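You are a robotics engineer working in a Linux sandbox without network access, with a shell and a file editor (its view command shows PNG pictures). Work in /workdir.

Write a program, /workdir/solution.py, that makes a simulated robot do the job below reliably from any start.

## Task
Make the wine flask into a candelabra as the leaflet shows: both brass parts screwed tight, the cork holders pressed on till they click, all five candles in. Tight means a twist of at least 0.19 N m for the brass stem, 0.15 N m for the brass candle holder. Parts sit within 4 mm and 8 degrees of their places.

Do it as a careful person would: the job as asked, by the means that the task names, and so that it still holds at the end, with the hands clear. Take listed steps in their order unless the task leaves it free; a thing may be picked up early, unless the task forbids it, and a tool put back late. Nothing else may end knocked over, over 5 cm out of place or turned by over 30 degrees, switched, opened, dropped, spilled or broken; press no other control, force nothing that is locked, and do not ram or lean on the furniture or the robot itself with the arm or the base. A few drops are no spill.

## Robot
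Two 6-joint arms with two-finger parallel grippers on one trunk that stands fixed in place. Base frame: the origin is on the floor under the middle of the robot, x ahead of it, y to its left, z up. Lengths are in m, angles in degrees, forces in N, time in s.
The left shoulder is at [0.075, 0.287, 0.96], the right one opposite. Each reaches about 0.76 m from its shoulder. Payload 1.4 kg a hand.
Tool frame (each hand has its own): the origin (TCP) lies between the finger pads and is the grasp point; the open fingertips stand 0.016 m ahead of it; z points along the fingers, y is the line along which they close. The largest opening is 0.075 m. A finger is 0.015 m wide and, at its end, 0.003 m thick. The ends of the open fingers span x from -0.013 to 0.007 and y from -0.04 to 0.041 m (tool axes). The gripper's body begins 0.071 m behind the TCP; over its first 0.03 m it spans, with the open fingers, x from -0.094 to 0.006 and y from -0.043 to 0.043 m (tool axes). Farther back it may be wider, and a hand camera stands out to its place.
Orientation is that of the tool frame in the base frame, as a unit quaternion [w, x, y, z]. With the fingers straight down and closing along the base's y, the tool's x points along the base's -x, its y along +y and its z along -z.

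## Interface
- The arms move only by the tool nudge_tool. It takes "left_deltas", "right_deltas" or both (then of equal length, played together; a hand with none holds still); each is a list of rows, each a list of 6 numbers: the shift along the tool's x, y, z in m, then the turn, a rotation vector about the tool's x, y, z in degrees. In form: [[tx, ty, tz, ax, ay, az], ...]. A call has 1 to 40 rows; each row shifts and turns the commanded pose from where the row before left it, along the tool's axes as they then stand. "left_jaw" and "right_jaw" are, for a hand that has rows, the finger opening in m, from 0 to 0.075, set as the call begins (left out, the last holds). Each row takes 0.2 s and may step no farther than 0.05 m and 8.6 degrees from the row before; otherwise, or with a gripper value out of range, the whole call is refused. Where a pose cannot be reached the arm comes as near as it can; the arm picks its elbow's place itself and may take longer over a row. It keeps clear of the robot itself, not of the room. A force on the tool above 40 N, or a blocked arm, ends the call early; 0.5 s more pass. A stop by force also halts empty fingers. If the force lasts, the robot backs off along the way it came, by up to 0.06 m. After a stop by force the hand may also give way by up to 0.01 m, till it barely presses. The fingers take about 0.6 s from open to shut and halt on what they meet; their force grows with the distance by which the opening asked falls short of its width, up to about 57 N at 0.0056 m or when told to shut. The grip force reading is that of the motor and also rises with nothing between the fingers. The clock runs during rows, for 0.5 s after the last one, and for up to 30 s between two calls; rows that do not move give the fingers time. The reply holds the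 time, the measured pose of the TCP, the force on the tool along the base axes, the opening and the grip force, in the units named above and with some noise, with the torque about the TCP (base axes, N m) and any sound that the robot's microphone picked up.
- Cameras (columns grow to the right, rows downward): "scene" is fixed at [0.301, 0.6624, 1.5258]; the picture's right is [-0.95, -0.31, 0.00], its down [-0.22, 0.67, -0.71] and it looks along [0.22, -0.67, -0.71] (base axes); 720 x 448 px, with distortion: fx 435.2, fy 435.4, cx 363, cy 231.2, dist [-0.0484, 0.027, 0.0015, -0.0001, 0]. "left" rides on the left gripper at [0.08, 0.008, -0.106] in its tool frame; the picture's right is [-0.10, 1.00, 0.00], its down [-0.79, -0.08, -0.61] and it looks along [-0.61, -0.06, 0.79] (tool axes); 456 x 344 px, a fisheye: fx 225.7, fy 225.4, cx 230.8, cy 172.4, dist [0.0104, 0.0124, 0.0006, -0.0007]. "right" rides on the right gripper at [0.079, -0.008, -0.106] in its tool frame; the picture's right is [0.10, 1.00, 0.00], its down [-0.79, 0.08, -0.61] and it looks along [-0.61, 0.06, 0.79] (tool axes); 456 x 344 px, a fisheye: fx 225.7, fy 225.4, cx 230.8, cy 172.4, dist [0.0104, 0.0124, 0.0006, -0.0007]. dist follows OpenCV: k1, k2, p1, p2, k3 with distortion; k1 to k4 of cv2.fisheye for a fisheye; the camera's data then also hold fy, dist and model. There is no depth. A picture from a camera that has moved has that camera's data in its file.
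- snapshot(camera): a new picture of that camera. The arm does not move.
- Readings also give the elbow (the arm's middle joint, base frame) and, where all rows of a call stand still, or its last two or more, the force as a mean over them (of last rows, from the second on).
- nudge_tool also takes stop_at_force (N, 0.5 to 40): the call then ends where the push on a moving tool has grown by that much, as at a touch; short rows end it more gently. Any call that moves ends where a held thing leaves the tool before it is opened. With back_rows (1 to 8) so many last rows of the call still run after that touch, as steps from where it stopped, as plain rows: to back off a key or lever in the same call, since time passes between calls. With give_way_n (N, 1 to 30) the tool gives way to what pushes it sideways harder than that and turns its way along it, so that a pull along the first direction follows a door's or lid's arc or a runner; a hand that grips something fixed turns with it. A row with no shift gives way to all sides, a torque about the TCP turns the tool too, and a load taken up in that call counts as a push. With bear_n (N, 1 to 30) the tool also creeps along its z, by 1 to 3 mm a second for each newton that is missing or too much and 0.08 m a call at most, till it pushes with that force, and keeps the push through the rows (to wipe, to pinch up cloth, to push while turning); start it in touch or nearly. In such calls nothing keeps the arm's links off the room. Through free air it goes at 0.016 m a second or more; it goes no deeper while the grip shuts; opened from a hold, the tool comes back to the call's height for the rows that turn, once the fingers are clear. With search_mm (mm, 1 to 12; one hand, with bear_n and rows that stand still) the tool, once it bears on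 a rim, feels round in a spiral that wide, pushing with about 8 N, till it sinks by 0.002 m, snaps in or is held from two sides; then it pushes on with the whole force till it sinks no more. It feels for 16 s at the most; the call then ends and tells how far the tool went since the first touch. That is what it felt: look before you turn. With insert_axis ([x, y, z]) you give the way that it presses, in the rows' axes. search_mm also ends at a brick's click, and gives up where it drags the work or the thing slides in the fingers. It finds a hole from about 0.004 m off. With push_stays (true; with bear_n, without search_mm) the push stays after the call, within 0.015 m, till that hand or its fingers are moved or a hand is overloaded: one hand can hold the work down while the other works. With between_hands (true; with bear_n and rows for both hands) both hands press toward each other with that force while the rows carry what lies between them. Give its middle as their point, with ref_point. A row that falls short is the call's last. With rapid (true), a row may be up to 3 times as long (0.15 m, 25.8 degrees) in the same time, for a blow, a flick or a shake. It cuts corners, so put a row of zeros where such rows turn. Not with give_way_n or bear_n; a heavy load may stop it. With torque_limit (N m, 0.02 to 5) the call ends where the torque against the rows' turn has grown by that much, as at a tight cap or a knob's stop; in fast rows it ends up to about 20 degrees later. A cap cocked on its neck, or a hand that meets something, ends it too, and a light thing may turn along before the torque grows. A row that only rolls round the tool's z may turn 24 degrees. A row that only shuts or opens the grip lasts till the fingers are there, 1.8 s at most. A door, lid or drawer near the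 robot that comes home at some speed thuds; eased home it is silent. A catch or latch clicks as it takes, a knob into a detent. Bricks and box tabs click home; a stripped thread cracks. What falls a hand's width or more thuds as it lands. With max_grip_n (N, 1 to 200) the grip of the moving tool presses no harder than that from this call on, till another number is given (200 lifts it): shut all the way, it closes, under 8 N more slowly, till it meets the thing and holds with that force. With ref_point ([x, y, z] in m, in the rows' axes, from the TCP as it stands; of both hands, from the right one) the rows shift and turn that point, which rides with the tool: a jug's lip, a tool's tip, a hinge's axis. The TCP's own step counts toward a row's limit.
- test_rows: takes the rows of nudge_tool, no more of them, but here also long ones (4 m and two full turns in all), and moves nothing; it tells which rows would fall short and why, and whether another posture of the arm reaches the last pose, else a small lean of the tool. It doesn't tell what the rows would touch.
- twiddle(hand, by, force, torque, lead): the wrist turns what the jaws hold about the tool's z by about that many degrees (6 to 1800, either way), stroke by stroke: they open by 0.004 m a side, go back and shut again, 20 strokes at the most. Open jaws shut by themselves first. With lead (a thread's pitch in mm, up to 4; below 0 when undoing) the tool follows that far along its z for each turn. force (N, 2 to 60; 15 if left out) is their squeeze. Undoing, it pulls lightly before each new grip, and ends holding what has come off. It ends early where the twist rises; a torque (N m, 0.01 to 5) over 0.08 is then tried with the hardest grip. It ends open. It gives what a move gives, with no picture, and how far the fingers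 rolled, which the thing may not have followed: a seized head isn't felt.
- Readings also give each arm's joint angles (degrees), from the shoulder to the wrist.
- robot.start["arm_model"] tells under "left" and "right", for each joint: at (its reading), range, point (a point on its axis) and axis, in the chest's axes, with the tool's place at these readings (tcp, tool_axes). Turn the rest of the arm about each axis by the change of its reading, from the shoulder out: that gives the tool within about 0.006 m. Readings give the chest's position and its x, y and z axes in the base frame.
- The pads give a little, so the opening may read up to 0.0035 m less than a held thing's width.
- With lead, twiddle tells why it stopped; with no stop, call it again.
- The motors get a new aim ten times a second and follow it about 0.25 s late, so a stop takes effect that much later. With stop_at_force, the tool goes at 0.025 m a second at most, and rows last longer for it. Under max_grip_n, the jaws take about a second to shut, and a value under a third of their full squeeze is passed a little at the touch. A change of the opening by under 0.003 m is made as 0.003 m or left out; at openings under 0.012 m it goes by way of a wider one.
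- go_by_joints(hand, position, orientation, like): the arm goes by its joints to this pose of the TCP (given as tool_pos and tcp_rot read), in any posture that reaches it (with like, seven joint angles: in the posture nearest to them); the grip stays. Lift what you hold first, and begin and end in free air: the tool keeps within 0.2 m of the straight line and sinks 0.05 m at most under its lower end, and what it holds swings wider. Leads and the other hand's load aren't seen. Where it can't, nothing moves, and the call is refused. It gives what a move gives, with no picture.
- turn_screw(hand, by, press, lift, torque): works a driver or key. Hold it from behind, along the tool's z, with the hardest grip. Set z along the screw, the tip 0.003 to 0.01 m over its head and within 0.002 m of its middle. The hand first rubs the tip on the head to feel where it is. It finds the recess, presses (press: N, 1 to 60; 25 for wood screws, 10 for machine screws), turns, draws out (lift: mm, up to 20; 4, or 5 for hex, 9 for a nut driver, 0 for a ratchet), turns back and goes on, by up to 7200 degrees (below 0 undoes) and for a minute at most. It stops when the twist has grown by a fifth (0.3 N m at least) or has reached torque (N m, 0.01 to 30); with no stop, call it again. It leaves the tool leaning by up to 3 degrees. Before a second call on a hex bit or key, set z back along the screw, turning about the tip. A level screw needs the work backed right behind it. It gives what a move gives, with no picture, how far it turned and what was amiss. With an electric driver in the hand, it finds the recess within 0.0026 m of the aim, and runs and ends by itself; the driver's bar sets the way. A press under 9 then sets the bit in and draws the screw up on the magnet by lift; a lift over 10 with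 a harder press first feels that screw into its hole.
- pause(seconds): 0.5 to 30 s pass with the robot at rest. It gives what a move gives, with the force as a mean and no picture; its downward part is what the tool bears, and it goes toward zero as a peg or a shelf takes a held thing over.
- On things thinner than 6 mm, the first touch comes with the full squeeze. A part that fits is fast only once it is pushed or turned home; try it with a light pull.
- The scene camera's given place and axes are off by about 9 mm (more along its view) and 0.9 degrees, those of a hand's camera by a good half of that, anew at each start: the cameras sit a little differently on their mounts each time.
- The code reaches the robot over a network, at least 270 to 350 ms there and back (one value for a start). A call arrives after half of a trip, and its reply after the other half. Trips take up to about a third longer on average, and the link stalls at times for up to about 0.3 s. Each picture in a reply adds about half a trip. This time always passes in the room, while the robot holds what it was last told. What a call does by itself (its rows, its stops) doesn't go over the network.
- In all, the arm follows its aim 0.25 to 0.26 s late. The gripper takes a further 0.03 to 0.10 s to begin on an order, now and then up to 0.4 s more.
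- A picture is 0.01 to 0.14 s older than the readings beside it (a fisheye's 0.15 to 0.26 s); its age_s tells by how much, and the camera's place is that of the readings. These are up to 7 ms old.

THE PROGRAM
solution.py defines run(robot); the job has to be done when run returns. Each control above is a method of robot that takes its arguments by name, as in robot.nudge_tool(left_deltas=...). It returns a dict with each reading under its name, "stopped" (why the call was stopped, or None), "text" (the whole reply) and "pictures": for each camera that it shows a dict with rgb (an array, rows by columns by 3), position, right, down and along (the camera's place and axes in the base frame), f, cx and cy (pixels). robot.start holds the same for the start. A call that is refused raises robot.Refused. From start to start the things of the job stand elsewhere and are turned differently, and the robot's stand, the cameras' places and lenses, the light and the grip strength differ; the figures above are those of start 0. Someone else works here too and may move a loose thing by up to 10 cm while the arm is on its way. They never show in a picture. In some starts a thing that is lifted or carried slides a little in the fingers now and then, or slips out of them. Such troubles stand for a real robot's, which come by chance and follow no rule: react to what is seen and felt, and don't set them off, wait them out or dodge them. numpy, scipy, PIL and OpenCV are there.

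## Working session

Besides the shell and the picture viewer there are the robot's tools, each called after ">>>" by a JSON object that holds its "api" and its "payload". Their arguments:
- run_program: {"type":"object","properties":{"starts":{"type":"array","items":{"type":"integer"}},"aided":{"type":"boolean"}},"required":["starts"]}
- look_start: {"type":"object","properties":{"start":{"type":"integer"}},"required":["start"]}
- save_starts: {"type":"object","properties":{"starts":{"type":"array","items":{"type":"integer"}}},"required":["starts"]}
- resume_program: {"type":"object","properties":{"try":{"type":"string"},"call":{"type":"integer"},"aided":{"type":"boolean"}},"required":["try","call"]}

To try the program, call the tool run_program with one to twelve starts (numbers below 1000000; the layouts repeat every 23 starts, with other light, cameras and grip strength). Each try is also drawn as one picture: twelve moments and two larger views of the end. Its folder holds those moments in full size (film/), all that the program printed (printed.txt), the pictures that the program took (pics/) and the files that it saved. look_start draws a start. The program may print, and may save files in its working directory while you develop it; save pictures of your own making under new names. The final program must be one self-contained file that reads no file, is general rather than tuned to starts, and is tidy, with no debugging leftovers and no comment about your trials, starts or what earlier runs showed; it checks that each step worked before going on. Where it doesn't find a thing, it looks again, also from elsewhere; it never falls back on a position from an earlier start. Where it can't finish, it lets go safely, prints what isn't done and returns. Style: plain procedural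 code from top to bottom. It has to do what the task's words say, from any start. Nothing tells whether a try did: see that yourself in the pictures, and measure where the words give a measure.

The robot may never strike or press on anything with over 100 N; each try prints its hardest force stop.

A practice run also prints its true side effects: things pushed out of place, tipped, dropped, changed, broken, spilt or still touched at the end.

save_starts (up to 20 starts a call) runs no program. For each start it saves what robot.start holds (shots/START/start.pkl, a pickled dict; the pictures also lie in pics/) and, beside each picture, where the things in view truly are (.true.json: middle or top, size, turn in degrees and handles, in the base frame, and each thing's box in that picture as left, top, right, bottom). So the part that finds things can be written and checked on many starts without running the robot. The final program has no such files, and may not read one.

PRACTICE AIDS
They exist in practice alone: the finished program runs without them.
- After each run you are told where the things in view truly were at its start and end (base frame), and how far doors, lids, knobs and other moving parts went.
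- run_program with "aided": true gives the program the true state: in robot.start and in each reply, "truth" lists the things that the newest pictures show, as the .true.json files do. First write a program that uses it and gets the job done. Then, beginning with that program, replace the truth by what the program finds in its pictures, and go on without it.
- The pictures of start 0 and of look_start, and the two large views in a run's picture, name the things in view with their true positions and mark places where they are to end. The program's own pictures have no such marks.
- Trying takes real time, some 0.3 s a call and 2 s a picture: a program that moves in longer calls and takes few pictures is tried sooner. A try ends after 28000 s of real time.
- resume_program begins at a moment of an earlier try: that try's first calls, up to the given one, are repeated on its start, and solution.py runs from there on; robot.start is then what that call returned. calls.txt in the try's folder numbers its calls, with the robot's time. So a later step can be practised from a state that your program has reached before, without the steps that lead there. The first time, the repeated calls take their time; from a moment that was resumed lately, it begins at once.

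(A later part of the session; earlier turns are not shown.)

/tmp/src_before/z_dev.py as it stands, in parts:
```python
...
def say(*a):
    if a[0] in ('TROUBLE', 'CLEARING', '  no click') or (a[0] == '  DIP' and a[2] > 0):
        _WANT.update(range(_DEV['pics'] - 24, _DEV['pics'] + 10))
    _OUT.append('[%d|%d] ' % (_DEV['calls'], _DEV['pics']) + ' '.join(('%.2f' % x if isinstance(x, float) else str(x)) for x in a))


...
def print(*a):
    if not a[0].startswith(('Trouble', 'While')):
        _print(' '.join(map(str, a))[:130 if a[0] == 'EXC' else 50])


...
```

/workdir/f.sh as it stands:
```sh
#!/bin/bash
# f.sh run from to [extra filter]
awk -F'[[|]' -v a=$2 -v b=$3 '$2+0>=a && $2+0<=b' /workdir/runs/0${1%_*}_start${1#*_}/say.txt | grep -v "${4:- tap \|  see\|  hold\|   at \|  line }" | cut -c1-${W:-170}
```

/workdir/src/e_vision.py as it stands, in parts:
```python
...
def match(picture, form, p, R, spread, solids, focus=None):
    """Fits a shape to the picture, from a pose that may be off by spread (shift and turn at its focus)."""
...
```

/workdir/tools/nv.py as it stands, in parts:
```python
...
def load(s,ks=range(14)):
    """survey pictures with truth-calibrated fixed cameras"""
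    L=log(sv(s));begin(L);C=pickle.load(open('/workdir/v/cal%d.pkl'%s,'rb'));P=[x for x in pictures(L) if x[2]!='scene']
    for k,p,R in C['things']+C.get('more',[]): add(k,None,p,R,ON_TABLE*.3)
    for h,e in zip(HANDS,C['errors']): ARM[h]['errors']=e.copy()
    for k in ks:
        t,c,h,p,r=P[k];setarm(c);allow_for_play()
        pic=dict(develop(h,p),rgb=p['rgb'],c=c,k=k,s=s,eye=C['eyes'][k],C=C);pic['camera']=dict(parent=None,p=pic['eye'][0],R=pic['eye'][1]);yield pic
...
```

```bash
cd /workdir; cat > /tmp/a.py <<'E'
import glob,pickle,numpy as np,json
num=lambda f:int(f.split('/')[-1].split('_')[0])
N=sorted(num(f) for f in glob.glob('runs/048_start228/pics/*.png') if num(f)>0)
C=[l.split() for l in open('runs/048_start228/calls.txt')]
S=[int(l[0]) for l in C if l[3]=='snapshot']
print(len(N),len(S),[(n,s) for n,s in zip(N,S) if 660<n<840])
w=lambda a:(a+180)%360-180
import re
for run in ('050_start210','050_start228'):
  L=pickle.load(open('runs/%s/log.pkl'%run,'rb'));out=[]
  for s in open('runs/%s/say.txt'%run).read().split('screw holder')[1].split('\n'):
    if 'stroke' in s:
        c=int(re.match(r'\[(\d+)',s).group(1));T={x['name']:x for x in L[c][2].get('truth') or []}
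        out.append([[v for k,v in T[n].items() if 'deg' in k or 'yaw' in k][0] if n in T else np.nan for n in('brass stem','dark arm')])
  print([tuple(int(v) for v in np.nan_to_num(x)) for x in -w(np.diff(out,axis=0))])
E
./py /tmp/a.py; W=170 ./f.sh 50_219 290 336 "tap\|see " | tail -12
```

```text
385 385 [(661, 605), (662, 606), (668, 612), (669, 613), (681, 625), (693, 636), (702, 645), (712, 655), (723, 665), (732, 674), (742, 684), (751, 693), (761, 702), (770, 711), (779, 720), (788, 729), (798, 738), (807, 747), (816, 756), (825, 765), (835, 774)]
[(1, 1), (0, 0), (0, 0), (1, 0), (0, 0), (0, 0), (0, 0), (0, 0), (0, 0), (0, 1), (0, -1), (0, 1), (81, 82), (1, 0), (-60, -61), (-102, -102), (85, 85), (0, 0), (74, 74), (26, 26), (19, 19), (40, 40), (43, 43)]
[(0, 0), (0, 0), (0, 0), (0, 0), (0, 0), (0, 0), (0, 0), (0, 0), (0, 0), (0, 0), (0, 0), (0, 0), (0, 0), (5, 6), (1, 1), (-81, -81), (44, 44), (9, 9), (17, 18), (32, 31), (36, 37), (55, 55), (36, 36)]
[306|82]   at 50 [ 2.1 -0.7 56.6] moved [ 0. -0.  0.]
[308|83]   at 20 [ 2.4 -1.3 25. ] moved [0.1 0.1 0. ]
[310|84]   at 0.30 [ 0.1 -0.9  0.8] moved [ 0.1  0.  -0. ]
[311|84]   got 17.00 [-0.1 -1.   0.3]
[313|85]   hold l 0.69 0 False [-17.3  -0.1  34.4] [-0.57 -0.   -0.82]
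[314|85] TEXT ['stopped in row 13 (left hand): the held thing left the tool; the commanded pose is now the measured one']
[316|85] TROUBLE the left arm was stopped: stopped in row 13 (left hand): the held thing left the tool; the commanded pose is now the measured one 
[322|85]   watch right 4.91 244.00 True
[326|86]   watch right 3.93 216.00 True
[330|87] search ['dark'] [565. 240. 740.]
[330|87]   watch left 3.10 173.00 True
[334|88] TROUBLE the dark arm cannot be got at 
```

```bash
cd /workdir && ls && wc -l src/*.py && cp old/final048.py solution.py && ls runs 2>/dev/null | tail -30
```

```text
b.sh
exp
f.sh
fin.py
old
par
pics
py
rp.sh
runs
shots
solution.py
src
st.sh
start0
tools
v
   146 src/a_kin.py
   217 src/b_motion.py
   116 src/c_shapes.py
   150 src/d_scene.py
   233 src/e_vision.py
   223 src/f_survey.py
   272 src/g_plan.py
   253 src/h_task.py
   393 src/i_mount.py
   147 src/j_job.py
   119 src/z_dev.py
  2269 total
046_start210
046_start211
046_start212
046_start213
046_start214
046_start215
046_start216
046_start217
046_start218
047_start209
047_start213
047_start215
048_start219
048_start220
048_start221
048_start222
048_start223
048_start224
048_start225
048_start226
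048_start227
048_start228
048_start229
048_start230
049_start228
050_start112
050_start210
050_start216
050_start219
050_start228
```

```bash
cd /workdir && cat src/i_mount.py src/j_job.py
```

```text
# ---------------------------------------------------------------- putting parts on

HOVER = 16
LEAN = 0.1
ON_SEAT = np.array([0.3, 0.3, 0.4, 1, 1, 0])        # how a part may sit off on its seat
SWIVEL = np.array([0.2, 0.2, 0.5, 0.3, 0.3, 5])     # a wooden arm is also free to turn there
SLANT = np.array([0.2, 0.2, 0, 2.5, 2.5, 0])        # and a candle to lean


def seat_pose(kind, base, seat, height=0.0):
    """The pose of a part this high over its seat. The dark arm goes along the table, the pale one across it."""
    R = pose(base)[1] if kind == 'pale' else turn_onto(UP, pose(base)[1][:, 2])
    return spot(base, seat + height * UP), R @ spin(2, 90)


def bring(kind, base, seat, entry):
    """Picks up the handiest part of a kind so that it can go on its seat, if need be after shifting it."""
    for count in range(1, 6):
        if len(every(kind)) < KIT[kind]:
            search([kind], 12 if len(every(kind)) == len(mounted(kind)) else 2)
        parts = [thing for thing in every(kind) if not thing['mounted']]
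        if not parts:
            raise RuntimeError('no %s was found' % NAMES[kind])
        parts = [thing for thing in parts if thing['parent'] is base] or parts
        goal = options(kind, *seat_pose(kind, base, seat), entry + HOVER, others(*parts))
        goal += np.where(grasps(kind)[2] < 4, 0, np.inf)
        plans = [(*best_grasp(kind, picks(thing), goal), thing) for thing in parts]
        cost, hand, grasp, thing = min(plans, key=lambda plan: plan[0])
        if cost < picks(thing).min() + (goal + grasps(kind)[2]).min() + 3 * count ** 2:
            say('bring', kind, cost)
            fetch(thing, hand, grasp)
            return thing
        shift(min(parts, key=lambda thing: picks(thing).min()), goal, [])
    raise RuntimeError('no way was found to bring the %s' % NAMES[kind])


def sight_work(picture, focus, *but):
    """Fits the candelabra as a whole, so that its small parts aren't mistaken for something behind them."""
    parts = [thing for kind in KIT for thing in mounted(kind) if thing not in but]
    fit = track(picture, as_one(picture, parts, focus), least=0.4, upset=6 * ON_TABLE)
    say('  see all', picture['hand'][0], '%.2f %.0f' % (fit['score'], fit['surprise']), fit['upset'])
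    return fit['good']


def inspect(hand, focus):
    """Looks at a point of the candelabra and at the part that is held there. Tells whether both were seen."""
    picture = photograph(hand)
    seen = sight_work(picture, focus)
    parts = [(clearance(focus[None], [thing])[0], thing['number'], thing) for thing in mounted(*KIT)]
    for distance, _, thing in sorted(parts):
        if distance < 50:
            whole = thing['kind'] in WOODEN and norm((focus - middle(thing))[:2]) < 20
            fit = track(picture, thing, None if whole else focus, 0.45)
            say('  see', thing['kind'], hand[0], '%.2f %.0f' % (fit['score'], fit['surprise']))
            seen |= fit['good']
    if ARM[OTHER[hand]]['held']:
        pinch = spot(OTHER[hand], PINCH)
        track(picture, as_one(picture, [ARM[OTHER[hand]]['fingers']], pinch), pinch, 0.4)
    return all([check_hold(picture, arm['held']) for arm in ARM.values() if arm['held']]) and seen


def offset(thing, base, seat, height=0.0):
    """How far a part is from this height over its seat, by what both hands see."""
    if not any([inspect(hand, spot(base, seat + height * UP)) for hand in (thing['parent'], OTHER[thing['parent']])]):
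        raise RuntimeError('the %s and its seat cannot be seen' % NAMES[thing['kind']])
    return pose(thing)[0] - spot(base, seat + height * UP)


def watch(hand, target, sink, sideways):
    """Takes a hand to where its camera sees the other hand's work, from the side or more from the front."""
    closing = tool(OTHER[hand])[1][:, 1]
    face([hand], target, (5, 25), np.cross(closing, UP) if sideways else 1.3 * closing, sink)


def line_up(thing, base, seat, entry, symmetry, bias):
    """Brings a held part just over where it goes on, so that the arc of a dip meets that place."""
    hand, off = thing['parent'], offset(thing, base, seat, entry)
    for count in range(7):
        mouth, R = seat_pose(thing['kind'], base, seat, entry)
        arc = jacobian(hand, joints(hand), thing['p'])[:3, 1]
        miss = norm(off - bias - off[2] * arc / arc[2])
        askew = between(pose(thing)[1][:, 2], R[:, 2])
        say('  line', off.round(2), 'miss %.2f askew %.1f' % (miss, askew))
        if miss < 0.4 + 0.03 * count and askew < 2.5 and 0.8 < off[2] < 8:
            return
        if miss > 5 or askew > 2.5:
            glide(hand, *holding(thing, mouth + (7 if askew < 5 else 12) * UP, R @ symmetry), step=3)
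        elif not 1.5 < off[2] < 7:
            dip(hand, thing['p'], off[2] - 4.5)
        trim(hand, thing['p'], mouth + bias, 0.3 if miss < 2 else 0.8, arc)
        off = offset(thing, base, seat, entry)


def enter(thing, base, seat, entry, symmetry):
    """Gets a held part started on its rod, peg or socket. After a miss it looks from another side,
    as it does at once for the pale arm, which hides the rod from the hand that holds it."""
    hand = thing['parent']
    for count in range(-(thing['kind'] == 'pale'), 6):
        watch(OTHER[hand], spot(base, seat + (entry - 8) * UP), entry + HOVER, count % 2 == 0)
        line_up(thing, base, seat, entry, symmetry, 0.2 * max(count - 1, 0) * level(137.5 * count))
        if count < 0:
            continue
        if not dip(hand, thing['p'], pose(thing)[0][2] - spot(base, seat + (entry - min(entry, 6)) * UP)[2]):
            say('  wiggle', (pose(thing)[0] - spot(base, seat + entry * UP)).round(1))
            wiggle(hand)
        loosen(mounted('flask')[0], 0.4 * ON_TABLE)
        off = offset(thing, base, seat, entry)
        say('  DIP', thing['kind'], count, off.round(1), lag(hand).round(1))
        if norm(off[:2]) < 2.5 and off[2] < (0.7 - norm(off[:2]) if thing['kind'] == 'cork' else -2.5):
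            return
        dip(hand, thing['p'], off[2] - 5)
        loosen(thing, about_pinch(thing, IN_FINGERS))
    raise RuntimeError('the %s does not go on' % NAMES[thing['kind']])


def lower(thing, base, seat, height):
    """Slides a held part, which its rod or socket guides, to this height over its seat."""
    hand = thing['parent']
    p, R = tool(hand)
    drop = pose(thing)[0][2] - spot(base, seat + height * UP)[2]
    if abs(drop) > 12:
        glide(hand, p - drop * pose(base)[1][:, 2], R, step=4, touching=True)
        drop -= p[2] - tool(hand)[0][2]
    if abs(drop) > 1.5 and not dip(hand, thing['p'], drop):
        wiggle(hand)


def square(pale, dark, seat, symmetry):
    """Turns the pale arm on the rod, just over the dark one, till their notches face each other."""
    lower(pale, dark, seat, 19)
    for _ in range(4):
        offset(pale, dark, seat, 14)
        p, R = seat_pose('pale', dark, seat, 19)
        skew = turn_vector(pose(pale)[1] @ (R @ symmetry).T)
        say('  skew', skew, (pose(pale)[0] - p).round(1))
        if norm(skew / [2, 2, 0.8]) < 1:
            return
        glide(pale['parent'], *holding(pale, p, R @ symmetry), step=3, touching=True)


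def rock(thing, p, R, angle):
    """Rocks a held part round and round about this pose, which levers it off an edge."""
    hand, phase = thing['parent'], np.linspace(0, 720, 25)
    leans = angle * np.sin(np.radians(phase / 4))[:, None] * (level(phase) + 0.3 * level(1.5 * phase)[:, :1] * UP)
    follow(hand, [aim(hand, *holding(thing, p, turn(lean) @ R))[0] for lean in leans], touching=True)


def slide_down(thing, base, seat, symmetry):
    """Takes a part that is started on its rod, peg or socket down to its seat."""
    for count in range(12):
        if count % 4 == 0 and thing['kind'] == 'pale':
            square(thing, base, seat, symmetry)
        lower(thing, base, seat, 0)
        height = offset(thing, base, seat)[2]
        say('  down', (pose(thing)[0] - spot(base, seat)).round(1), turn_vector(pose(thing)[1] @ (seat_pose(thing['kind'], base, seat)[1] @ symmetry).T).round(1))
        if height < 3:
            return
        if count % 4 < 3:
            p, R = seat_pose(thing['kind'], base, seat, height - 5)
            rock(thing, p, R @ symmetry, 3 + 1.5 * (count % 4))
    raise RuntimeError('the %s does not go down' % NAMES[thing['kind']])


def press(hand):
    """Bears down on what a hand holds, harder and harder till it clicks, and steers against any drift.
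    The push leans a little toward the flask's foot, so that the flask doesn't tip."""
    p, R = tool(hand)
    lean, steer = LEAN * level(heading(mounted('flask')[0]['p'] - p)), 0 * UP
    for push in np.arange(3, 31, 1.5):
        moved = tool(hand)[0] - p
        if JOB['clicks'] or norm(moved / [10, 10, 22]) > 1:
            break
        steer = steer - 0.12 * moved * [1, 1, 0]
        ARM[hand]['load'] = steer + push * (lean - UP)
        q = aim(hand, p + moved * UP, R)[0]
        play(hand, [q + bearing(hand, q) + FRICTION * [0, 1, 0, 0, 0, 0]], still=2)
    say('  PRESS', push, JOB['clicks'], (tool(hand)[0] - p).round(1))
    ARM[hand]['load'] = 0 * UP
    relax(hand)


def click_on(cork, base, seat, symmetry):
    """Presses a cork holder that is started on its peg till it clicks."""
    hand = cork['parent']
    for _ in range(3):
        press(hand)
        if JOB['clicks']:
            return
        off = offset(cork, base, seat)
        say('  no click', off.round(1))
        if norm(off[:2]) > 4:
            break
        p, R = seat_pose('cork', base, seat, off[2] - 3)
        rock(cork, p, R @ symmetry, 3)
    if norm(off) > 3:
        raise RuntimeError('the cork holder does not click on')


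def tilt(thing):
    return between(pose(thing)[1][:, 2], UP)


def sits(thing, hand):
    """Tells whether a hand's camera shows a part on its seat."""
    picture, seat = photograph(hand), thing['p']
    sight_work(picture, middle(thing), thing)
    for other in mounted(*KIT):
        if other is not thing and norm(middle(other) - middle(thing)) < 100 and other['kind'] != 'dark':
            track(picture, other)
    if thing['kind'] in WOODEN:
        fit = track(picture, thing, least=0.4, upset=SWIVEL, of=(mounted('dark') + [thing])[0])
    else:
        fit = track(picture, thing, least=0.4, upset=[1, 1, 4, 4, 4, 0])
    say('  ON', thing['kind'], hand[0], '%.2f %.2f %.2f' % (fit['score'], fit['colour'], fit['shown']), fit['upset'], (thing['p'] - seat).round(1), tilt(thing).round(1))
    upright = tilt(thing) < (12 if thing['kind'] in CANDLES else 9)
    return fit['good'] and fit['colour'] > 0.15 and norm(thing['p'] - seat) < 3 and upright


def is_on(thing):
    """Looks from several sides whether a part is on its seat."""
    for hand, slopes in zip(HANDS * 2, ((10, 30), (10, 30), (30, 60), (30, 60))):
        park(OTHER[hand])
        if face([hand], middle(thing), slopes) and sits(thing, hand):
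            return True
    return False


def fell_on(kind, base, seat):
    """Tells whether a part that went missing lies on its seat."""
    if kind not in JOB['fallen'] or len(every(kind)) >= KIT[kind]:
        return False
    thing = add(kind, base, seat, pose(base)[1].T @ seat_pose(kind, base, seat)[1], ON_SEAT)
    try:
        thing['mounted'] = is_on(thing)
    finally:
        if not thing['mounted']:
            forget(thing)
    return thing['mounted']


def mount(kind, base, seat, entry):
    """Puts a part on its seat. It meets its rod, peg or socket at the height entry over that seat."""
    if len(every(kind)) < KIT[kind]:
        search([kind], 3)
    if fell_on(kind, base, seat):
        return
    thing = bring(kind, base, seat, entry)
    hand = thing['parent']
    p, R = seat_pose(kind, base, seat)
    symmetry = R.T @ handiest(thing, p, R, entry + HOVER)
    travel(hand, *holding(thing, p + (entry + HOVER) * UP, R @ symmetry))
    JOB['clicks'] = 0
    enter(thing, base, seat, entry, symmetry)
    if kind == 'cork':
        click_on(thing, base, seat, symmetry)
    else:
        slide_down(thing, base, seat, symmetry)
    hang(thing, base, ON_SEAT + SWIVEL * (kind == 'dark') / 3 + SLANT * (kind in CANDLES))
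    R = turn_onto(thing['R'][:, 2], UP) @ thing['R']
    if kind == 'pale':
        R = spin(2, 90 * np.sign(R[1, 0]))
    thing.update(p=seat.copy(), R=R, mounted=True)
    let_go(hand, thing, min(entry + HOVER, 35))
    if not any([sits(thing, looking) for looking in HANDS]) and not is_on(thing):
        JOB['fallen'].add(kind)
        lose(thing, 'did not stay on')


# ---------------------------------------------------------------- screwing

THREADS = {'stem': (184.5, 3), 'holder': (73.5, 1)}         # height when screwed down, and pitch


def twist(hand):
    """The clockwise torque that the hand exerts, judged by how far the joints trail their commands."""
    q = joints(hand)
    J = jacobian(hand, q, PINCH) * np.repeat([np.degrees(1e-3), 1], 3)[:, None]
    way = np.linalg.solve(J, [0, 0, 0, 0, 0, -1])
    torques = (lag(hand) - bearing(hand, q) - FRICTION * np.tanh(20 * way)) * STIFFNESS
    likely = np.diag([3, 3, 6, 0.1, 0.1, 1]) ** 2
    noise = np.diag(FRICTION * STIFFNESS * [0.4, 0.6, 0.6, 0.5, 0.2, 0.15]) ** 2
    return -(likely @ J @ np.linalg.solve(J.T @ likely @ J + noise, torques))[5]


def waist(thing):
    return spot(thing, (HOLDS[thing['kind']][1][0] + 1) * UP)


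def sight_screwed(thing, hand):
    """Sees how deep a brass part is on its thread. The wooden arms are no help, as they may have turned along."""
    picture = photograph(hand)
    seen = sight_work(picture, waist(thing), thing, *mounted(*WOODEN))
    return track(picture, thing, waist(thing), 0.45)['good'] or seen


def reach_for(thing):
    """Puts the open fingers over a mounted part, at the start of the widest clockwise stroke that a hand can make."""
    kind, plans = thing['kind'], []
    for hand in HANDS:
        for pitch in (25, 30, 35):
            yaws = heading(middle(thing) - SHOULDER[hand]) + np.arange(55, -51, -5)
            R = attitude(yaws, pitch)
            cost = efforts(hand, kind, waist(thing) - R @ PINCH, R, 20, others(thing))
            R = max(np.split(R, np.flatnonzero(cost > 8)), key=len)[1:]
            plans.append((-len(R), np.median(cost), hand, pitch, R))
    _, _, hand, _, stroke = min(plans)
    if len(stroke) < 5:
        raise RuntimeError('the %s cannot be got at' % NAMES[kind])
    park(OTHER[hand])
    grip(hand, wide(kind))
    travel(hand, waist(thing) - stroke[0] @ PINCH + 20 * UP, stroke[0])
    sight_screwed(thing, hand)
    return hand, stroke


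def wring(thing, hand, stroke, limit):
    """Grips a mounted part and turns it through a stroke, or till the twist passes a limit. The hand bears down,
    so that the thread takes and the flask stays put. Returns the twists, and how far the flask was dragged."""
    flask = mounted('flask')[0]
    loosen(thing, [0.05, 0.05, 0.4, 0.1, 0.1, 0])
    if not sight_screwed(thing, hand):
        raise RuntimeError('the %s cannot be seen' % NAMES[thing['kind']])
    if norm((spot(hand, PINCH) - waist(thing)) / [5, 5, 12]) > 1:
        glide(hand, waist(thing) - stroke[0] @ PINCH, stroke[0], step=4)
    centre_on(hand, waist(thing), 1.8)
    grip(hand, 0)
    if ARM[hand]['opening'] < HOLDS[thing['kind']][0] - 6:
        raise RuntimeError('the %s was not caught' % NAMES[thing['kind']])
    centre, felt = np.r_[waist(thing)[:2], spot(hand, PINCH)[2]], []
    ARM[hand]['load'] = -8 * UP
    for R in np.array_split(stroke, len(stroke) // 6 + 1):
        follow(hand, aim(hand, centre - R @ PINCH, R)[0], touching=True, still=0)
        felt.append(twist(hand))
        if felt[-1] > limit or norm((spot(hand, PINCH) - centre)[:2]) > 9:
            break
    ARM[hand]['load'] = 0 * UP
    relax(hand)
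    drift = (spot(hand, PINCH) - centre) * [1, 1, 0]
    say('  stroke', np.array(felt), thing['p'].round(1), flask['p'].round(1), ARM[hand]['opening'], drift.round(1))
    if norm(drift) > 3:
        flask['p'] += drift
    loosen(flask, (0.3 + 0.4 * norm(drift)) * ON_TABLE)
    grip(hand, wide(thing['kind']))
    return felt, norm(drift)


def screw(kind):
    """Turns a brass part clockwise, stroke by stroke, till it is down and takes a twist well over what is asked."""
    thing, (down, pitch) = mounted(kind)[0], THREADS[kind]
    hand, stroke = reach_for(thing)
    say('screw', kind, hand, len(stroke))
    advance = pitch * norm(turn_vector(stroke[-1] @ stroke[0].T)) / 360
    felt, free, stiff = [], 0.15, 0
    for _ in range(int(6 / advance) + 4):
        twists, dragged = wring(thing, hand, stroke, free + 0.35)
        felt += twists
        free = min(np.median(felt[:12] + [0.15] * 4), 0.3)
        firm = max(twists) > free + 0.35
        stiff = (stiff + 1) * (firm or (max(twists) if dragged > 5 else min(felt[-3:])) > free + 0.22)
        if (firm or stiff > 1) and thing['p'][2] < down + 1.1 * stiff:
            R = tool(hand)[1]
            glide(hand, waist(thing) - R @ PINCH + 20 * UP, R)
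            sight_screwed(thing, hand)
            return
        if stiff > 2:
            raise RuntimeError('the %s jams on its thread' % NAMES[kind])
        thing['p'][2] -= 0 if stiff else np.clip(thing['p'][2] - down, 0, 0.7 * advance)
        follow(hand, aim(hand, waist(thing) - stroke @ PINCH, stroke)[0][::-1], still=2)
    raise RuntimeError('the %s does not get tight' % NAMES[kind])


def find_cross():
    """Sees how far the wooden arms have turned along with the screwing."""
    arms = mounted('dark') + mounted('pale')
    for hand in HANDS:
        park(OTHER[hand])
        face([hand], middle(arms[0]) + 30 * UP, (30, 60))
        picture = photograph(hand)
        solids = blockers(hand, *arms)
        spread = np.diag([2, 2, 2, 0.5, 0.5, 2.5]) ** 2
        fits = [[match(picture, arm['form'], pose(arm)[0], R @ pose(arm)[1], spread, solids) for arm in arms]
                for R in spin(2, np.arange(0, 180, 6))]
        scores = [dark['score'] + pale['score'] + 0.1 * (dark['colour'] + pale['colour']) for dark, pale in fits]
        say('cross', np.array(scores))
        loosen(mounted('flask')[0], 2 * ON_TABLE)
        arms[0]['R'] = spin(2, 6 * np.argmax(scores)) @ arms[0]['R']
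        loosen(arms[0], 0.6 * SWIVEL)
        take_bearings(picture)
        if not any([track(picture, arm)['good'] for arm in arms]):
            raise RuntimeError('the wooden arms cannot be seen')
        say('  heading', [heading(pose(arm)[1][:, 0]).round(1) for arm in arms])


# ---------------------------------------------------------------- the job

ROD = 82                                    # height of the rod's end over the stem's rim


def stack(kind, below, height, entry):
    if not mounted(kind):
        mount(kind, mounted(below)[0], height * UP, entry)


def on_peg(kind, height):
    """Puts a part on the farthest peg that lacks one."""
    pegs = [(arm, np.array([x, 0, height])) for arm in mounted(*WOODEN) for x in (-PEG, PEG)
            if clearance(spot(arm, [x, 0, height])[None], mounted(kind))[0] > 20]
    if pegs:
        mount(kind, *max(pegs, key=lambda peg: spot(*peg)[0]), 26.4 - height)


def empty_sockets():
    return [socket for socket in mounted('cork', 'holder')
            if not any(candle['parent'] is socket for candle in mounted(*CANDLES))]


def check_upright():
    """A candle that leans in its socket has to be taken out and put in anew."""
    for candle in mounted(*CANDLES):
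        if tilt(candle) > max(4.5, tilt(candle['parent']) + 1.5) + 0.5 * candle.setdefault('resets', 0):
            JOB['fallen'].add(candle['kind'])
            candle.update(mounted=False, resets=candle['resets'] + 1)
            raise RuntimeError('the %s leans' % NAMES[candle['kind']])


def set_candle():
    """Fills the socket that is farthest from the arm which fetches the candles, so that none stands in the way."""
    search(['rack'], 8)
    if not every('rack'):
        raise RuntimeError('the candles were not found')
    shoulder = min(SHOULDER.values(), key=lambda shoulder: norm(shoulder - every('rack')[0]['p']))
    for socket in sorted(empty_sockets(), key=lambda socket: -norm(middle(socket) - shoulder))[:1]:
        mount('white' if socket['kind'] == 'holder' else 'red', socket, 16 * UP, 12)
    check_upright()


def review():
    """Looks the finished candelabra over, and puts back any candle that has come out."""
    while empty_sockets():
        set_candle()
    for candle in mounted(*CANDLES):
        if not is_on(candle):
            JOB['fallen'].add(candle['kind'])
            lose(candle, 'is not in its holder')
    check_upright()


def back_off(hand):
    """Lets go of what a hand isn't carrying, and lifts it clear."""
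    held = ARM[hand]['held']
    if held and ARM[hand]['opening'] < 2:
        JOB['fallen'].add(held['kind'])
        mislay(held)
        held = None
    ARM[hand].update(held=held, load=(HOLDS[held['kind']][3] if held else 0) * UP)
    relax(hand)
    if not held:
        grip(hand, ARM[hand]['opening'] + 14)
    if gaps(hand, joints(hand)[None], ARM[hand]['opening'])[0] < 15 and not (held and held['kind'] == 'flask'):
        p, R = tool(hand)
        glide(hand, p + 70 * UP, R, step=5, touching=True)
    if held:
        check_hold(photograph(hand), held)


def set_aside(hand):
    """Puts what a hand holds on a free place of the table, or just over it if the fingers would get there first."""
    thing = ARM[hand]['held']
    if not thing:
        return
    park(OTHER[hand])
    places = [settle('flask', middle(thing), np.eye(3))] if thing['kind'] == 'flask' else free_places(thing, [], 40)
    if not places:
        raise RuntimeError('there is no place for the %s' % NAMES[thing['kind']])
    places = [(p + drop * UP, R, drop) for p, R in places for drop in (0, 12, 25)]
    put_down(thing, *min(places, key=lambda where: turns_of(thing, *where[:2], LIFT)[0].min() + 2 * where[2])[:2])


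def clear_hands():
    """Leaves both hands empty and away from the work, as far as that can be done."""
    for action in (back_off, set_aside, park):
        for hand in HANDS:
            try:
                action(hand)
            except Exception as trouble:
                print('While clearing the hands:', trouble)
                say('CLEARING', trouble, '' if isinstance(trouble, RuntimeError) else _tb.format_exc())


def attempt(action, *arguments):
    """Does a step. When something goes wrong, it clears the hands, looks again and starts the step anew."""
    for count in range(7):
        JOB['setbacks'] = count
        try:
            for thing in every('flask', 'rack') if count else ():
                look_at(middle(thing))
            action(*arguments)
            return True
        except Exception as trouble:
            print('Trouble:', trouble)
            say('TROUBLE', trouble, '' if isinstance(trouble, RuntimeError) else _tb.format_exc())
            clear_hands()
            keep()
    return False


STEPS = [('look the table over', survey),
         ('stand the flask within reach', set_flask),
         ('lay out the parts', lay_out),
         ('put the brass stem on', stack, 'stem', 'flask', 189, 12),
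         ('screw the brass stem tight', screw, 'stem'),
         ('put the copper pan on', stack, 'pan', 'stem', 22, ROD - 22),
         ('put the dark arm on', stack, 'dark', 'stem', 32.4, ROD - 32.4),
         ('put the pale arm across it', stack, 'pale', 'dark', 0, ROD - 39.4),
         ('put the bead on', stack, 'bead', 'stem', 46.4, ROD - 46.4),
         ('put the middle drip dish on', stack, 'dish', 'stem', 70.4, ROD - 70.4),
         ('put the brass holder on', stack, 'holder', 'stem', 77, ROD - 77),
         ('screw the brass holder tight', screw, 'holder'),
         ('see where the pegs are', find_cross),
         *[('put a drip dish on a peg', on_peg, 'dish', 14)] * 4,
         *[('press a cork holder onto a peg', on_peg, 'cork', 16)] * 4,
         *[('put a candle in', set_candle)] * 5,
         ('look the candelabra over', review)]


def run(robot):
    if not resume(robot):
        begin_arms(robot)
        begin_scene(robot.start['pictures'])
        JOB['steps'] = list(STEPS)
    steps = JOB['steps']
    while steps and attempt(*steps[0][1:]):
        steps.pop(0)
        say('STEP', steps and steps[0][0])
        keep()
    clear_hands()
    if steps:
        print('Not done: ' + ', '.join(dict.fromkeys(step[0] for step in steps)))
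    else:
        print('The candelabra is complete.')
```

```bash
cd /workdir && cat exp/drift.py; cat b.sh; sed -n 740,765p runs/048_start228/calls.txt | cut -c1-260; cat src/b_motion.py
```

```text
def run(robot):
    begin_arms(robot); begin_scene(robot.start['pictures']); JOB['steps'] = []
    h = 'left'
    def go(q, hand=h):
        a = ARM[hand]['command']
        play(hand, np.linspace(a, q, int(abs(q - a).max() / 5) + 3)[1:], still=2)
    A = np.array([10, 25, 36, 75, 100, 40.]); B = np.array([-40, 5, 36, 30, 60, -40.]); C = np.array([-20, 0, 75, 60, 90, 0.])
    go(C, 'right')
    def bias(q):
        out = []
        for s in (1, -1):
            go(q + 4 * s); play(h, np.linspace(q + 4 * s, q, 6)[1:], still=3); out.append(lag(h))
        return np.mean(out, 0).round(2)
    def measure(tag):
        say(tag, bias(A), bias(B))
    measure('start  ')
    go(A); anchor(h); measure('anchorA')
    go(B); anchor(h); measure('anchorB')
    go(C); anchor(h); measure('anchorC')
    for _ in range(10):
        go(C + DICE.uniform(-1, 1, 6) * [25, 12, 12, 25, 50, 80])
    measure('random ')
    for k in range(6):
        grip(h, 40 * (k % 2), 40)
    measure('grips  ')
    for _ in range(4):
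        go(C + DICE.uniform(-1, 1, 6) * [25, 12, 12, 25, 50, 80], 'right'); anchor('right')
    measure('other  ')
    go(C)
    for _ in range(25):
        tap(h, np.r_[0, 0, 0, DICE.uniform(-.3, .3, 2), 0])
    measure('taps   ')
    go(C)
    for _ in range(6):
        p, R = tool(h); glide(h, p + DICE.uniform(-12, 12, 3), R, step=3); dip(h, PINCH, 5); wiggle(h)
    measure('glides ')
    go(C); anchor(h); measure('anchorC')
#!/bin/bash
# development build; optional arguments: folder:call ... to resume from
cd /workdir; cat src/[a-y]_*.py $EXTRA src/z_dev.py > solution.py
if [ -n "$1" ]; then python3 - "$@" <<'P' >> solution.py
import sys
print('_RESUME =',[(a.split(':')[0],*map(int,a.split(':')[1:])) for a in sys.argv[1:]])
P
fi
[ -n "$LIMIT" ] && echo "_LIMIT = $LIMIT" >> solution.py
python3 -B -c "import solution"
740 1515.1 s nudge_tool
741 1517.3 s nudge_tool
742 1519.3 s nudge_tool
743 1521.3 s nudge_tool
744 1522.5 s nudge_tool
745 1524.0 s nudge_tool
746 1529.6 s nudge_tool
747 1529.9 s snapshot
748 1531.8 s nudge_tool
749 1534.0 s nudge_tool
750 1536.1 s nudge_tool
751 1538.1 s nudge_tool
752 1540.2 s nudge_tool
753 1541.5 s nudge_tool
754 1542.9 s nudge_tool
755 1548.5 s nudge_tool
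756 1548.9 s snapshot
757 1550.6 s nudge_tool
758 1553.0 s nudge_tool
759 1555.1 s nudge_tool
760 1557.1 s nudge_tool
761 1559.2 s nudge_tool
762 1560.4 s nudge_tool
763 1561.8 s nudge_tool
764 1567.4 s nudge_tool
765 1567.8 s snapshot
# ---------------------------------------------------------------- the arms

FRICTION = np.array([0.42, 1.35, 0.8, 1.0, 0.75, 0.9])     # how far a moving joint trails its command
BACKLASH = np.array([0.165, 0.03, 0.04, 0.03, 0.03, 0.05])  # how far its reading is ahead of it then
BIAS = np.array([0, -0.2, -0.1, -0.05, 0, 0])              # and how far it trails on average
STIFFNESS = np.radians([80, 80, 80, 10, 10, 10])           # N m for each degree of lag
MIDDLE = np.array([0, 20, 90, 40, 90, 0])
PINCH = np.array([0.0, 0.0, 10.0])                         # the middle of the rounded fingertips, in tool axes
OPEN = 75.0
ARM = {}
JOB = {}


def begin_arms(robot):
    JOB.update(robot=robot, clicks=0)
    for hand in HANDS:
        ARM[hand] = dict(errors=np.zeros(29), friction=FRICTION, bias=BIAS, load=0 * UP, held=None, leaning=False)
    take_readings(robot.start)
    for hand in HANDS:
        ARM[hand]['command'] = ARM[hand]['read']
        anchor(hand)


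def anchor(hand):
    """Commands the pose that the arm has. Rows are steps, and without this their errors would add up."""
    arm = ARM[hand]
    q = np.clip(arm['read'], LIMITS[:, 0] + 1, LIMITS[:, 1] - 1)
    p, R = forward(hand, q)
    with suppress(JOB['robot'].Refused):
        take_readings(JOB['robot'].go_by_joints(
            hand=hand, position=(p / 1000).tolist(), like=np.insert(q, 2, 0).tolist(),
            orientation=Rotation.from_matrix(R).as_quat(scalar_first=True).tolist()))
        arm.update(command=q, bias=BIAS)


def take_readings(reply):
    """Joins the rounded joint angles and tool pose of a reply into finer joint angles."""
    for hand, arm in ARM.items():
        q = np.delete(np.array(reply[hand + '_joint angles'], float), 2)
        p, R = forward(hand, q)
        turned = turn_vector(Rotation.from_quat(reply[hand + '_tcp_rot'], scalar_first=True).as_matrix() @ R.T)
        J = jacobian(hand, q)
        miss = np.r_[np.array(reply[hand + '_tool_pos']) * 1000 - p, turned]
        arm['read'] = q + J.T @ np.linalg.solve(J @ J.T + 1.5 * np.eye(6), miss)
        arm['joints'] = arm.get('joints', q).clip(arm['read'] - BACKLASH, arm['read'] + BACKLASH)
        arm['opening'] = reply[hand + '_opening'] * 1000


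def lag(hand):
    return ARM[hand]['command'] - ARM[hand]['read']


def joints(hand):
    """The joint readings without the gears' backlash."""
    return ARM[hand]['joints']


def joint_errors(hand, q, errors):
    """Offset, sag under weight, scale error and play of each joint."""
    zero, sag, scale = errors[..., :6], errors[..., 6:12], errors[..., 12:18]
    return zero + sag * gravity(hand, q) + scale * (q - MIDDLE) / 100 + errors[..., 23:]


def true_pose(hand, q, errors):
    """Where the tool is, given the errors of the joints and the shift and lean of the arm's base."""
    p, R = forward(hand, q + joint_errors(hand, q, errors))
    lean = spin(0, errors[..., 21]) @ spin(1, errors[..., 22])
    return SHOULDER[hand] + errors[..., 18:21] + np.matvec(lean, p - SHOULDER[hand]), lean @ R


def tool(hand):
    return true_pose(hand, joints(hand), ARM[hand]['errors'])


def aim(hand, p, R):
    """The joint readings that put the tool truly at this pose, and their margin."""
    errors = ARM[hand]['errors']
    lean = spin(0, errors[21]) @ spin(1, errors[22])
    q, margin = inverse(hand, SHOULDER[hand] + (p - SHOULDER[hand] - errors[18:21]) @ lean, lean.T @ R)
    q = q - joint_errors(hand, q - errors[:6], errors)
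    return q, np.minimum(margin, leeway(q))


def bearing(hand, q):
    """The lag at which the joints rest free of friction: it bears the hand's load and the motors' own bias."""
    return ARM[hand]['bias'] + ARM[hand]['load'] @ np.degrees(jacobian(hand, q, PINCH)[:3]) / 1000 / STIFFNESS


def play(hand, commands, still=1, **settings):
    """Sends joint commands as rows of nudge_tool, and counts the clicks that are heard."""
    arm = ARM[hand]
    path = [arm['command']]
    for q in commands:
        q = np.clip(q, LIMITS[:, 0] + 0.2, LIMITS[:, 1] - 0.2)
        p, R = forward(hand, np.linspace(path[-1], q, 9))
        count = 8 * max(norm(np.diff(p, axis=0)).max() / 45, norm(turn_vector(R[:-1].mT @ R[1:])).max() / 8)
        path += list(np.linspace(path[-1], q, int(count) + 2)[1:])
    path, rest = np.split(np.array(path + [path[-1]] * still), [41])
    p, R = forward(hand, path)
    rows = np.c_[np.vecmat(np.diff(p, axis=0), R[:-1]) / 1000, turn_vector(R[:-1].mT @ R[1:])]
    reply = JOB['robot'].nudge_tool(**{hand + '_deltas': rows.round(9).tolist()}, **settings)
    take_readings(reply)
    leaning = bool(re.search(hand + r' [\w ]*leant', reply['text']))
    bumped = leaning and not arm['leaning']
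    arm.update(moved=True, leaning=leaning, command=path[-1])
    JOB['clicks'] += bool(re.search('heard.*(snap|click)', reply['text']))
    short = max(map(float, re.findall(r'short by ([\d.]+) m', reply['text'])), default=0)
    for halted in HANDS if reply['stopped'] else [hand] * ('short' in reply['text']):
        ARM[halted]['command'] = ARM[halted]['read']
        anchor(halted)
    if reply['stopped'] or short > 0.012 or bumped:
        raise RuntimeError('the %s arm was stopped: %s' % (hand, reply['stopped'] or 'something is in its way'))
    if len(rest):
        play(hand, rest, still=0)


def grip(hand, opening, force=200):
    play(hand, [], still=2, max_grip_n=force, **{hand + '_jaw': float(min(opening, OPEN)) / 1000})


def learn_friction(hand, way, excess):
    """Takes note that joints which went this way trailed their commands by that much more than expected."""
    arm = ARM[hand]
    arm['bias'] = (arm['bias'] + 0.4 * excess * way).clip(-2, 2)
    arm['friction'] = (arm['friction'] + 0.15 * excess * abs(way)).clip(0.7 * FRICTION, 1.4 * FRICTION)


def follow(hand, path, touching=False, **settings):
    """Leads the joints along a path, each command ahead of it by the joint's friction."""
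    arm, last = ARM[hand], joints(hand)
    lead = arm['command'] - last - bearing(hand, last)
    gone, commands = np.zeros(6), []
    for q in path:
        way = np.sign(q - last) * (abs(q - last) > 0.04)
        lead = np.where(way, way * (arm['friction'] + BACKLASH), lead)
        gone = np.where(way * gone < 0, 0, gone) + (q - last) * abs(way)
        for passed in ([q] if commands else [last, q]):
            commands.append(passed + lead + bearing(hand, passed))
        last = np.where(way, q, last)
    play(hand, commands, **settings)
    if not touching:
        way = np.sign(gone) * (abs(gone) > 0.5)
        learn_friction(hand, way, way * (last - joints(hand)).clip(-1, 1))


def glide(hand, p, R, step=8.0, **settings):
    """Moves the tool along a straight line, slower toward its end."""
    p0, R0 = tool(hand)
    swing = turn_vector(R @ R0.T)
    count = int(1.4 * max(norm(p - p0), 4 * norm(swing)) / step) + 2
    shares = 1 - np.linspace(1, 0, count + 1)[1:] ** 1.5
    follow(hand, [aim(hand, p0 + s * (p - p0), turn(s * swing) @ R0)[0] for s in shares], **settings)


def relax(hand):
    play(hand, [ARM[hand]['read'] + bearing(hand, joints(hand))])


def tap(hand, step):
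    """Turns wrist joints by about a small step with a short pulse; a steady push would make them stick and jump."""
    q, way = joints(hand), np.sign(step)
    rest = ARM[hand]['read'] + bearing(hand, q)
    play(hand, [rest + way * (ARM[hand]['friction'] + 2.2 * np.sqrt(abs(step))), rest + step / 2], still=0)
    ARM[hand]['bias'] = ARM[hand]['bias'] - (joints(hand) - q) * [1, 1, 1, 0, 0, 0]
    learn_friction(hand, way, np.sqrt(abs(step)) - np.sqrt((way * (joints(hand) - q)).clip(0)))


def trim(hand, point, target, tolerance, way=UP):
    """Taps the wrist joints till a point of the tool lies on the line that runs this way through the target."""
    flatten = np.c_[np.eye(2), -way[:2] / way[2]]
    unhindered = {key: ARM[hand][key] for key in ('bias', 'friction')}
    for _ in range(14 if tolerance < 1 else 6):
        p, R = tool(hand)
        miss = flatten @ (target - p - R @ point)
        if norm(miss) < tolerance:
            return
        J = flatten @ jacobian(hand, joints(hand), point)[:3, 3:5]
        step = np.linalg.solve(J, miss).clip(-1.2, 1.2)
        tap(hand, np.r_[0, 0, 0, step * (abs(step) * norm(J.T) > 0.6 * tolerance), 0])
        say('    tap', miss.round(1))
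    if norm(miss) > 1:
        ARM[hand].update(unhindered)
        relax(hand)


def dip(hand, point, drop):
    """Lowers a point of the tool by the shoulder alone, so that no other joint's friction jerks it aside.
    Where it falls short, it pushes a few newtons harder. Tells whether it got there."""
    q, shoulder = joints(hand), np.eye(6)[1] * np.sign(drop)
    goal = q + shoulder * abs(drop / jacobian(hand, q, point)[2, 1])
    follow(hand, np.linspace(q, goal, int(abs(drop) / 1.5) + 2)[1:], touching=True)
    for _ in range(4):
        short = (goal - joints(hand)) @ shoulder
        if short < 0.25 or lag(hand)[1] > FRICTION[1] + 0.6:
            break
        play(hand, [ARM[hand]['command'] + shoulder * min(short, 0.4)])
    return short < 0.25


def centre_on(hand, target, tolerance):
    """Takes the fingertips the last few millimetres to a point."""
    for _ in range(3):
        trim(hand, PINCH, target, tolerance)
        drop = spot(hand, PINCH)[2] - target[2]
        if abs(drop) < 1.5 * tolerance:
            return
        dip(hand, PINCH, drop)


def wiggle(hand):
    """Circles the wrist's commands just past its friction, which frees a part that has caught on an edge."""
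    rest = ARM[hand]['command'].copy()
    rest[3:5] = (ARM[hand]['read'] + bearing(hand, joints(hand)))[3:5]
    circle = level(np.arange(0, 721, 60))[:, :2] * np.r_[np.linspace(1, 2, 12), 0][:, None]
    play(hand, rest + FRICTION * np.pad(circle, ((0, 0), (3, 1))))
```

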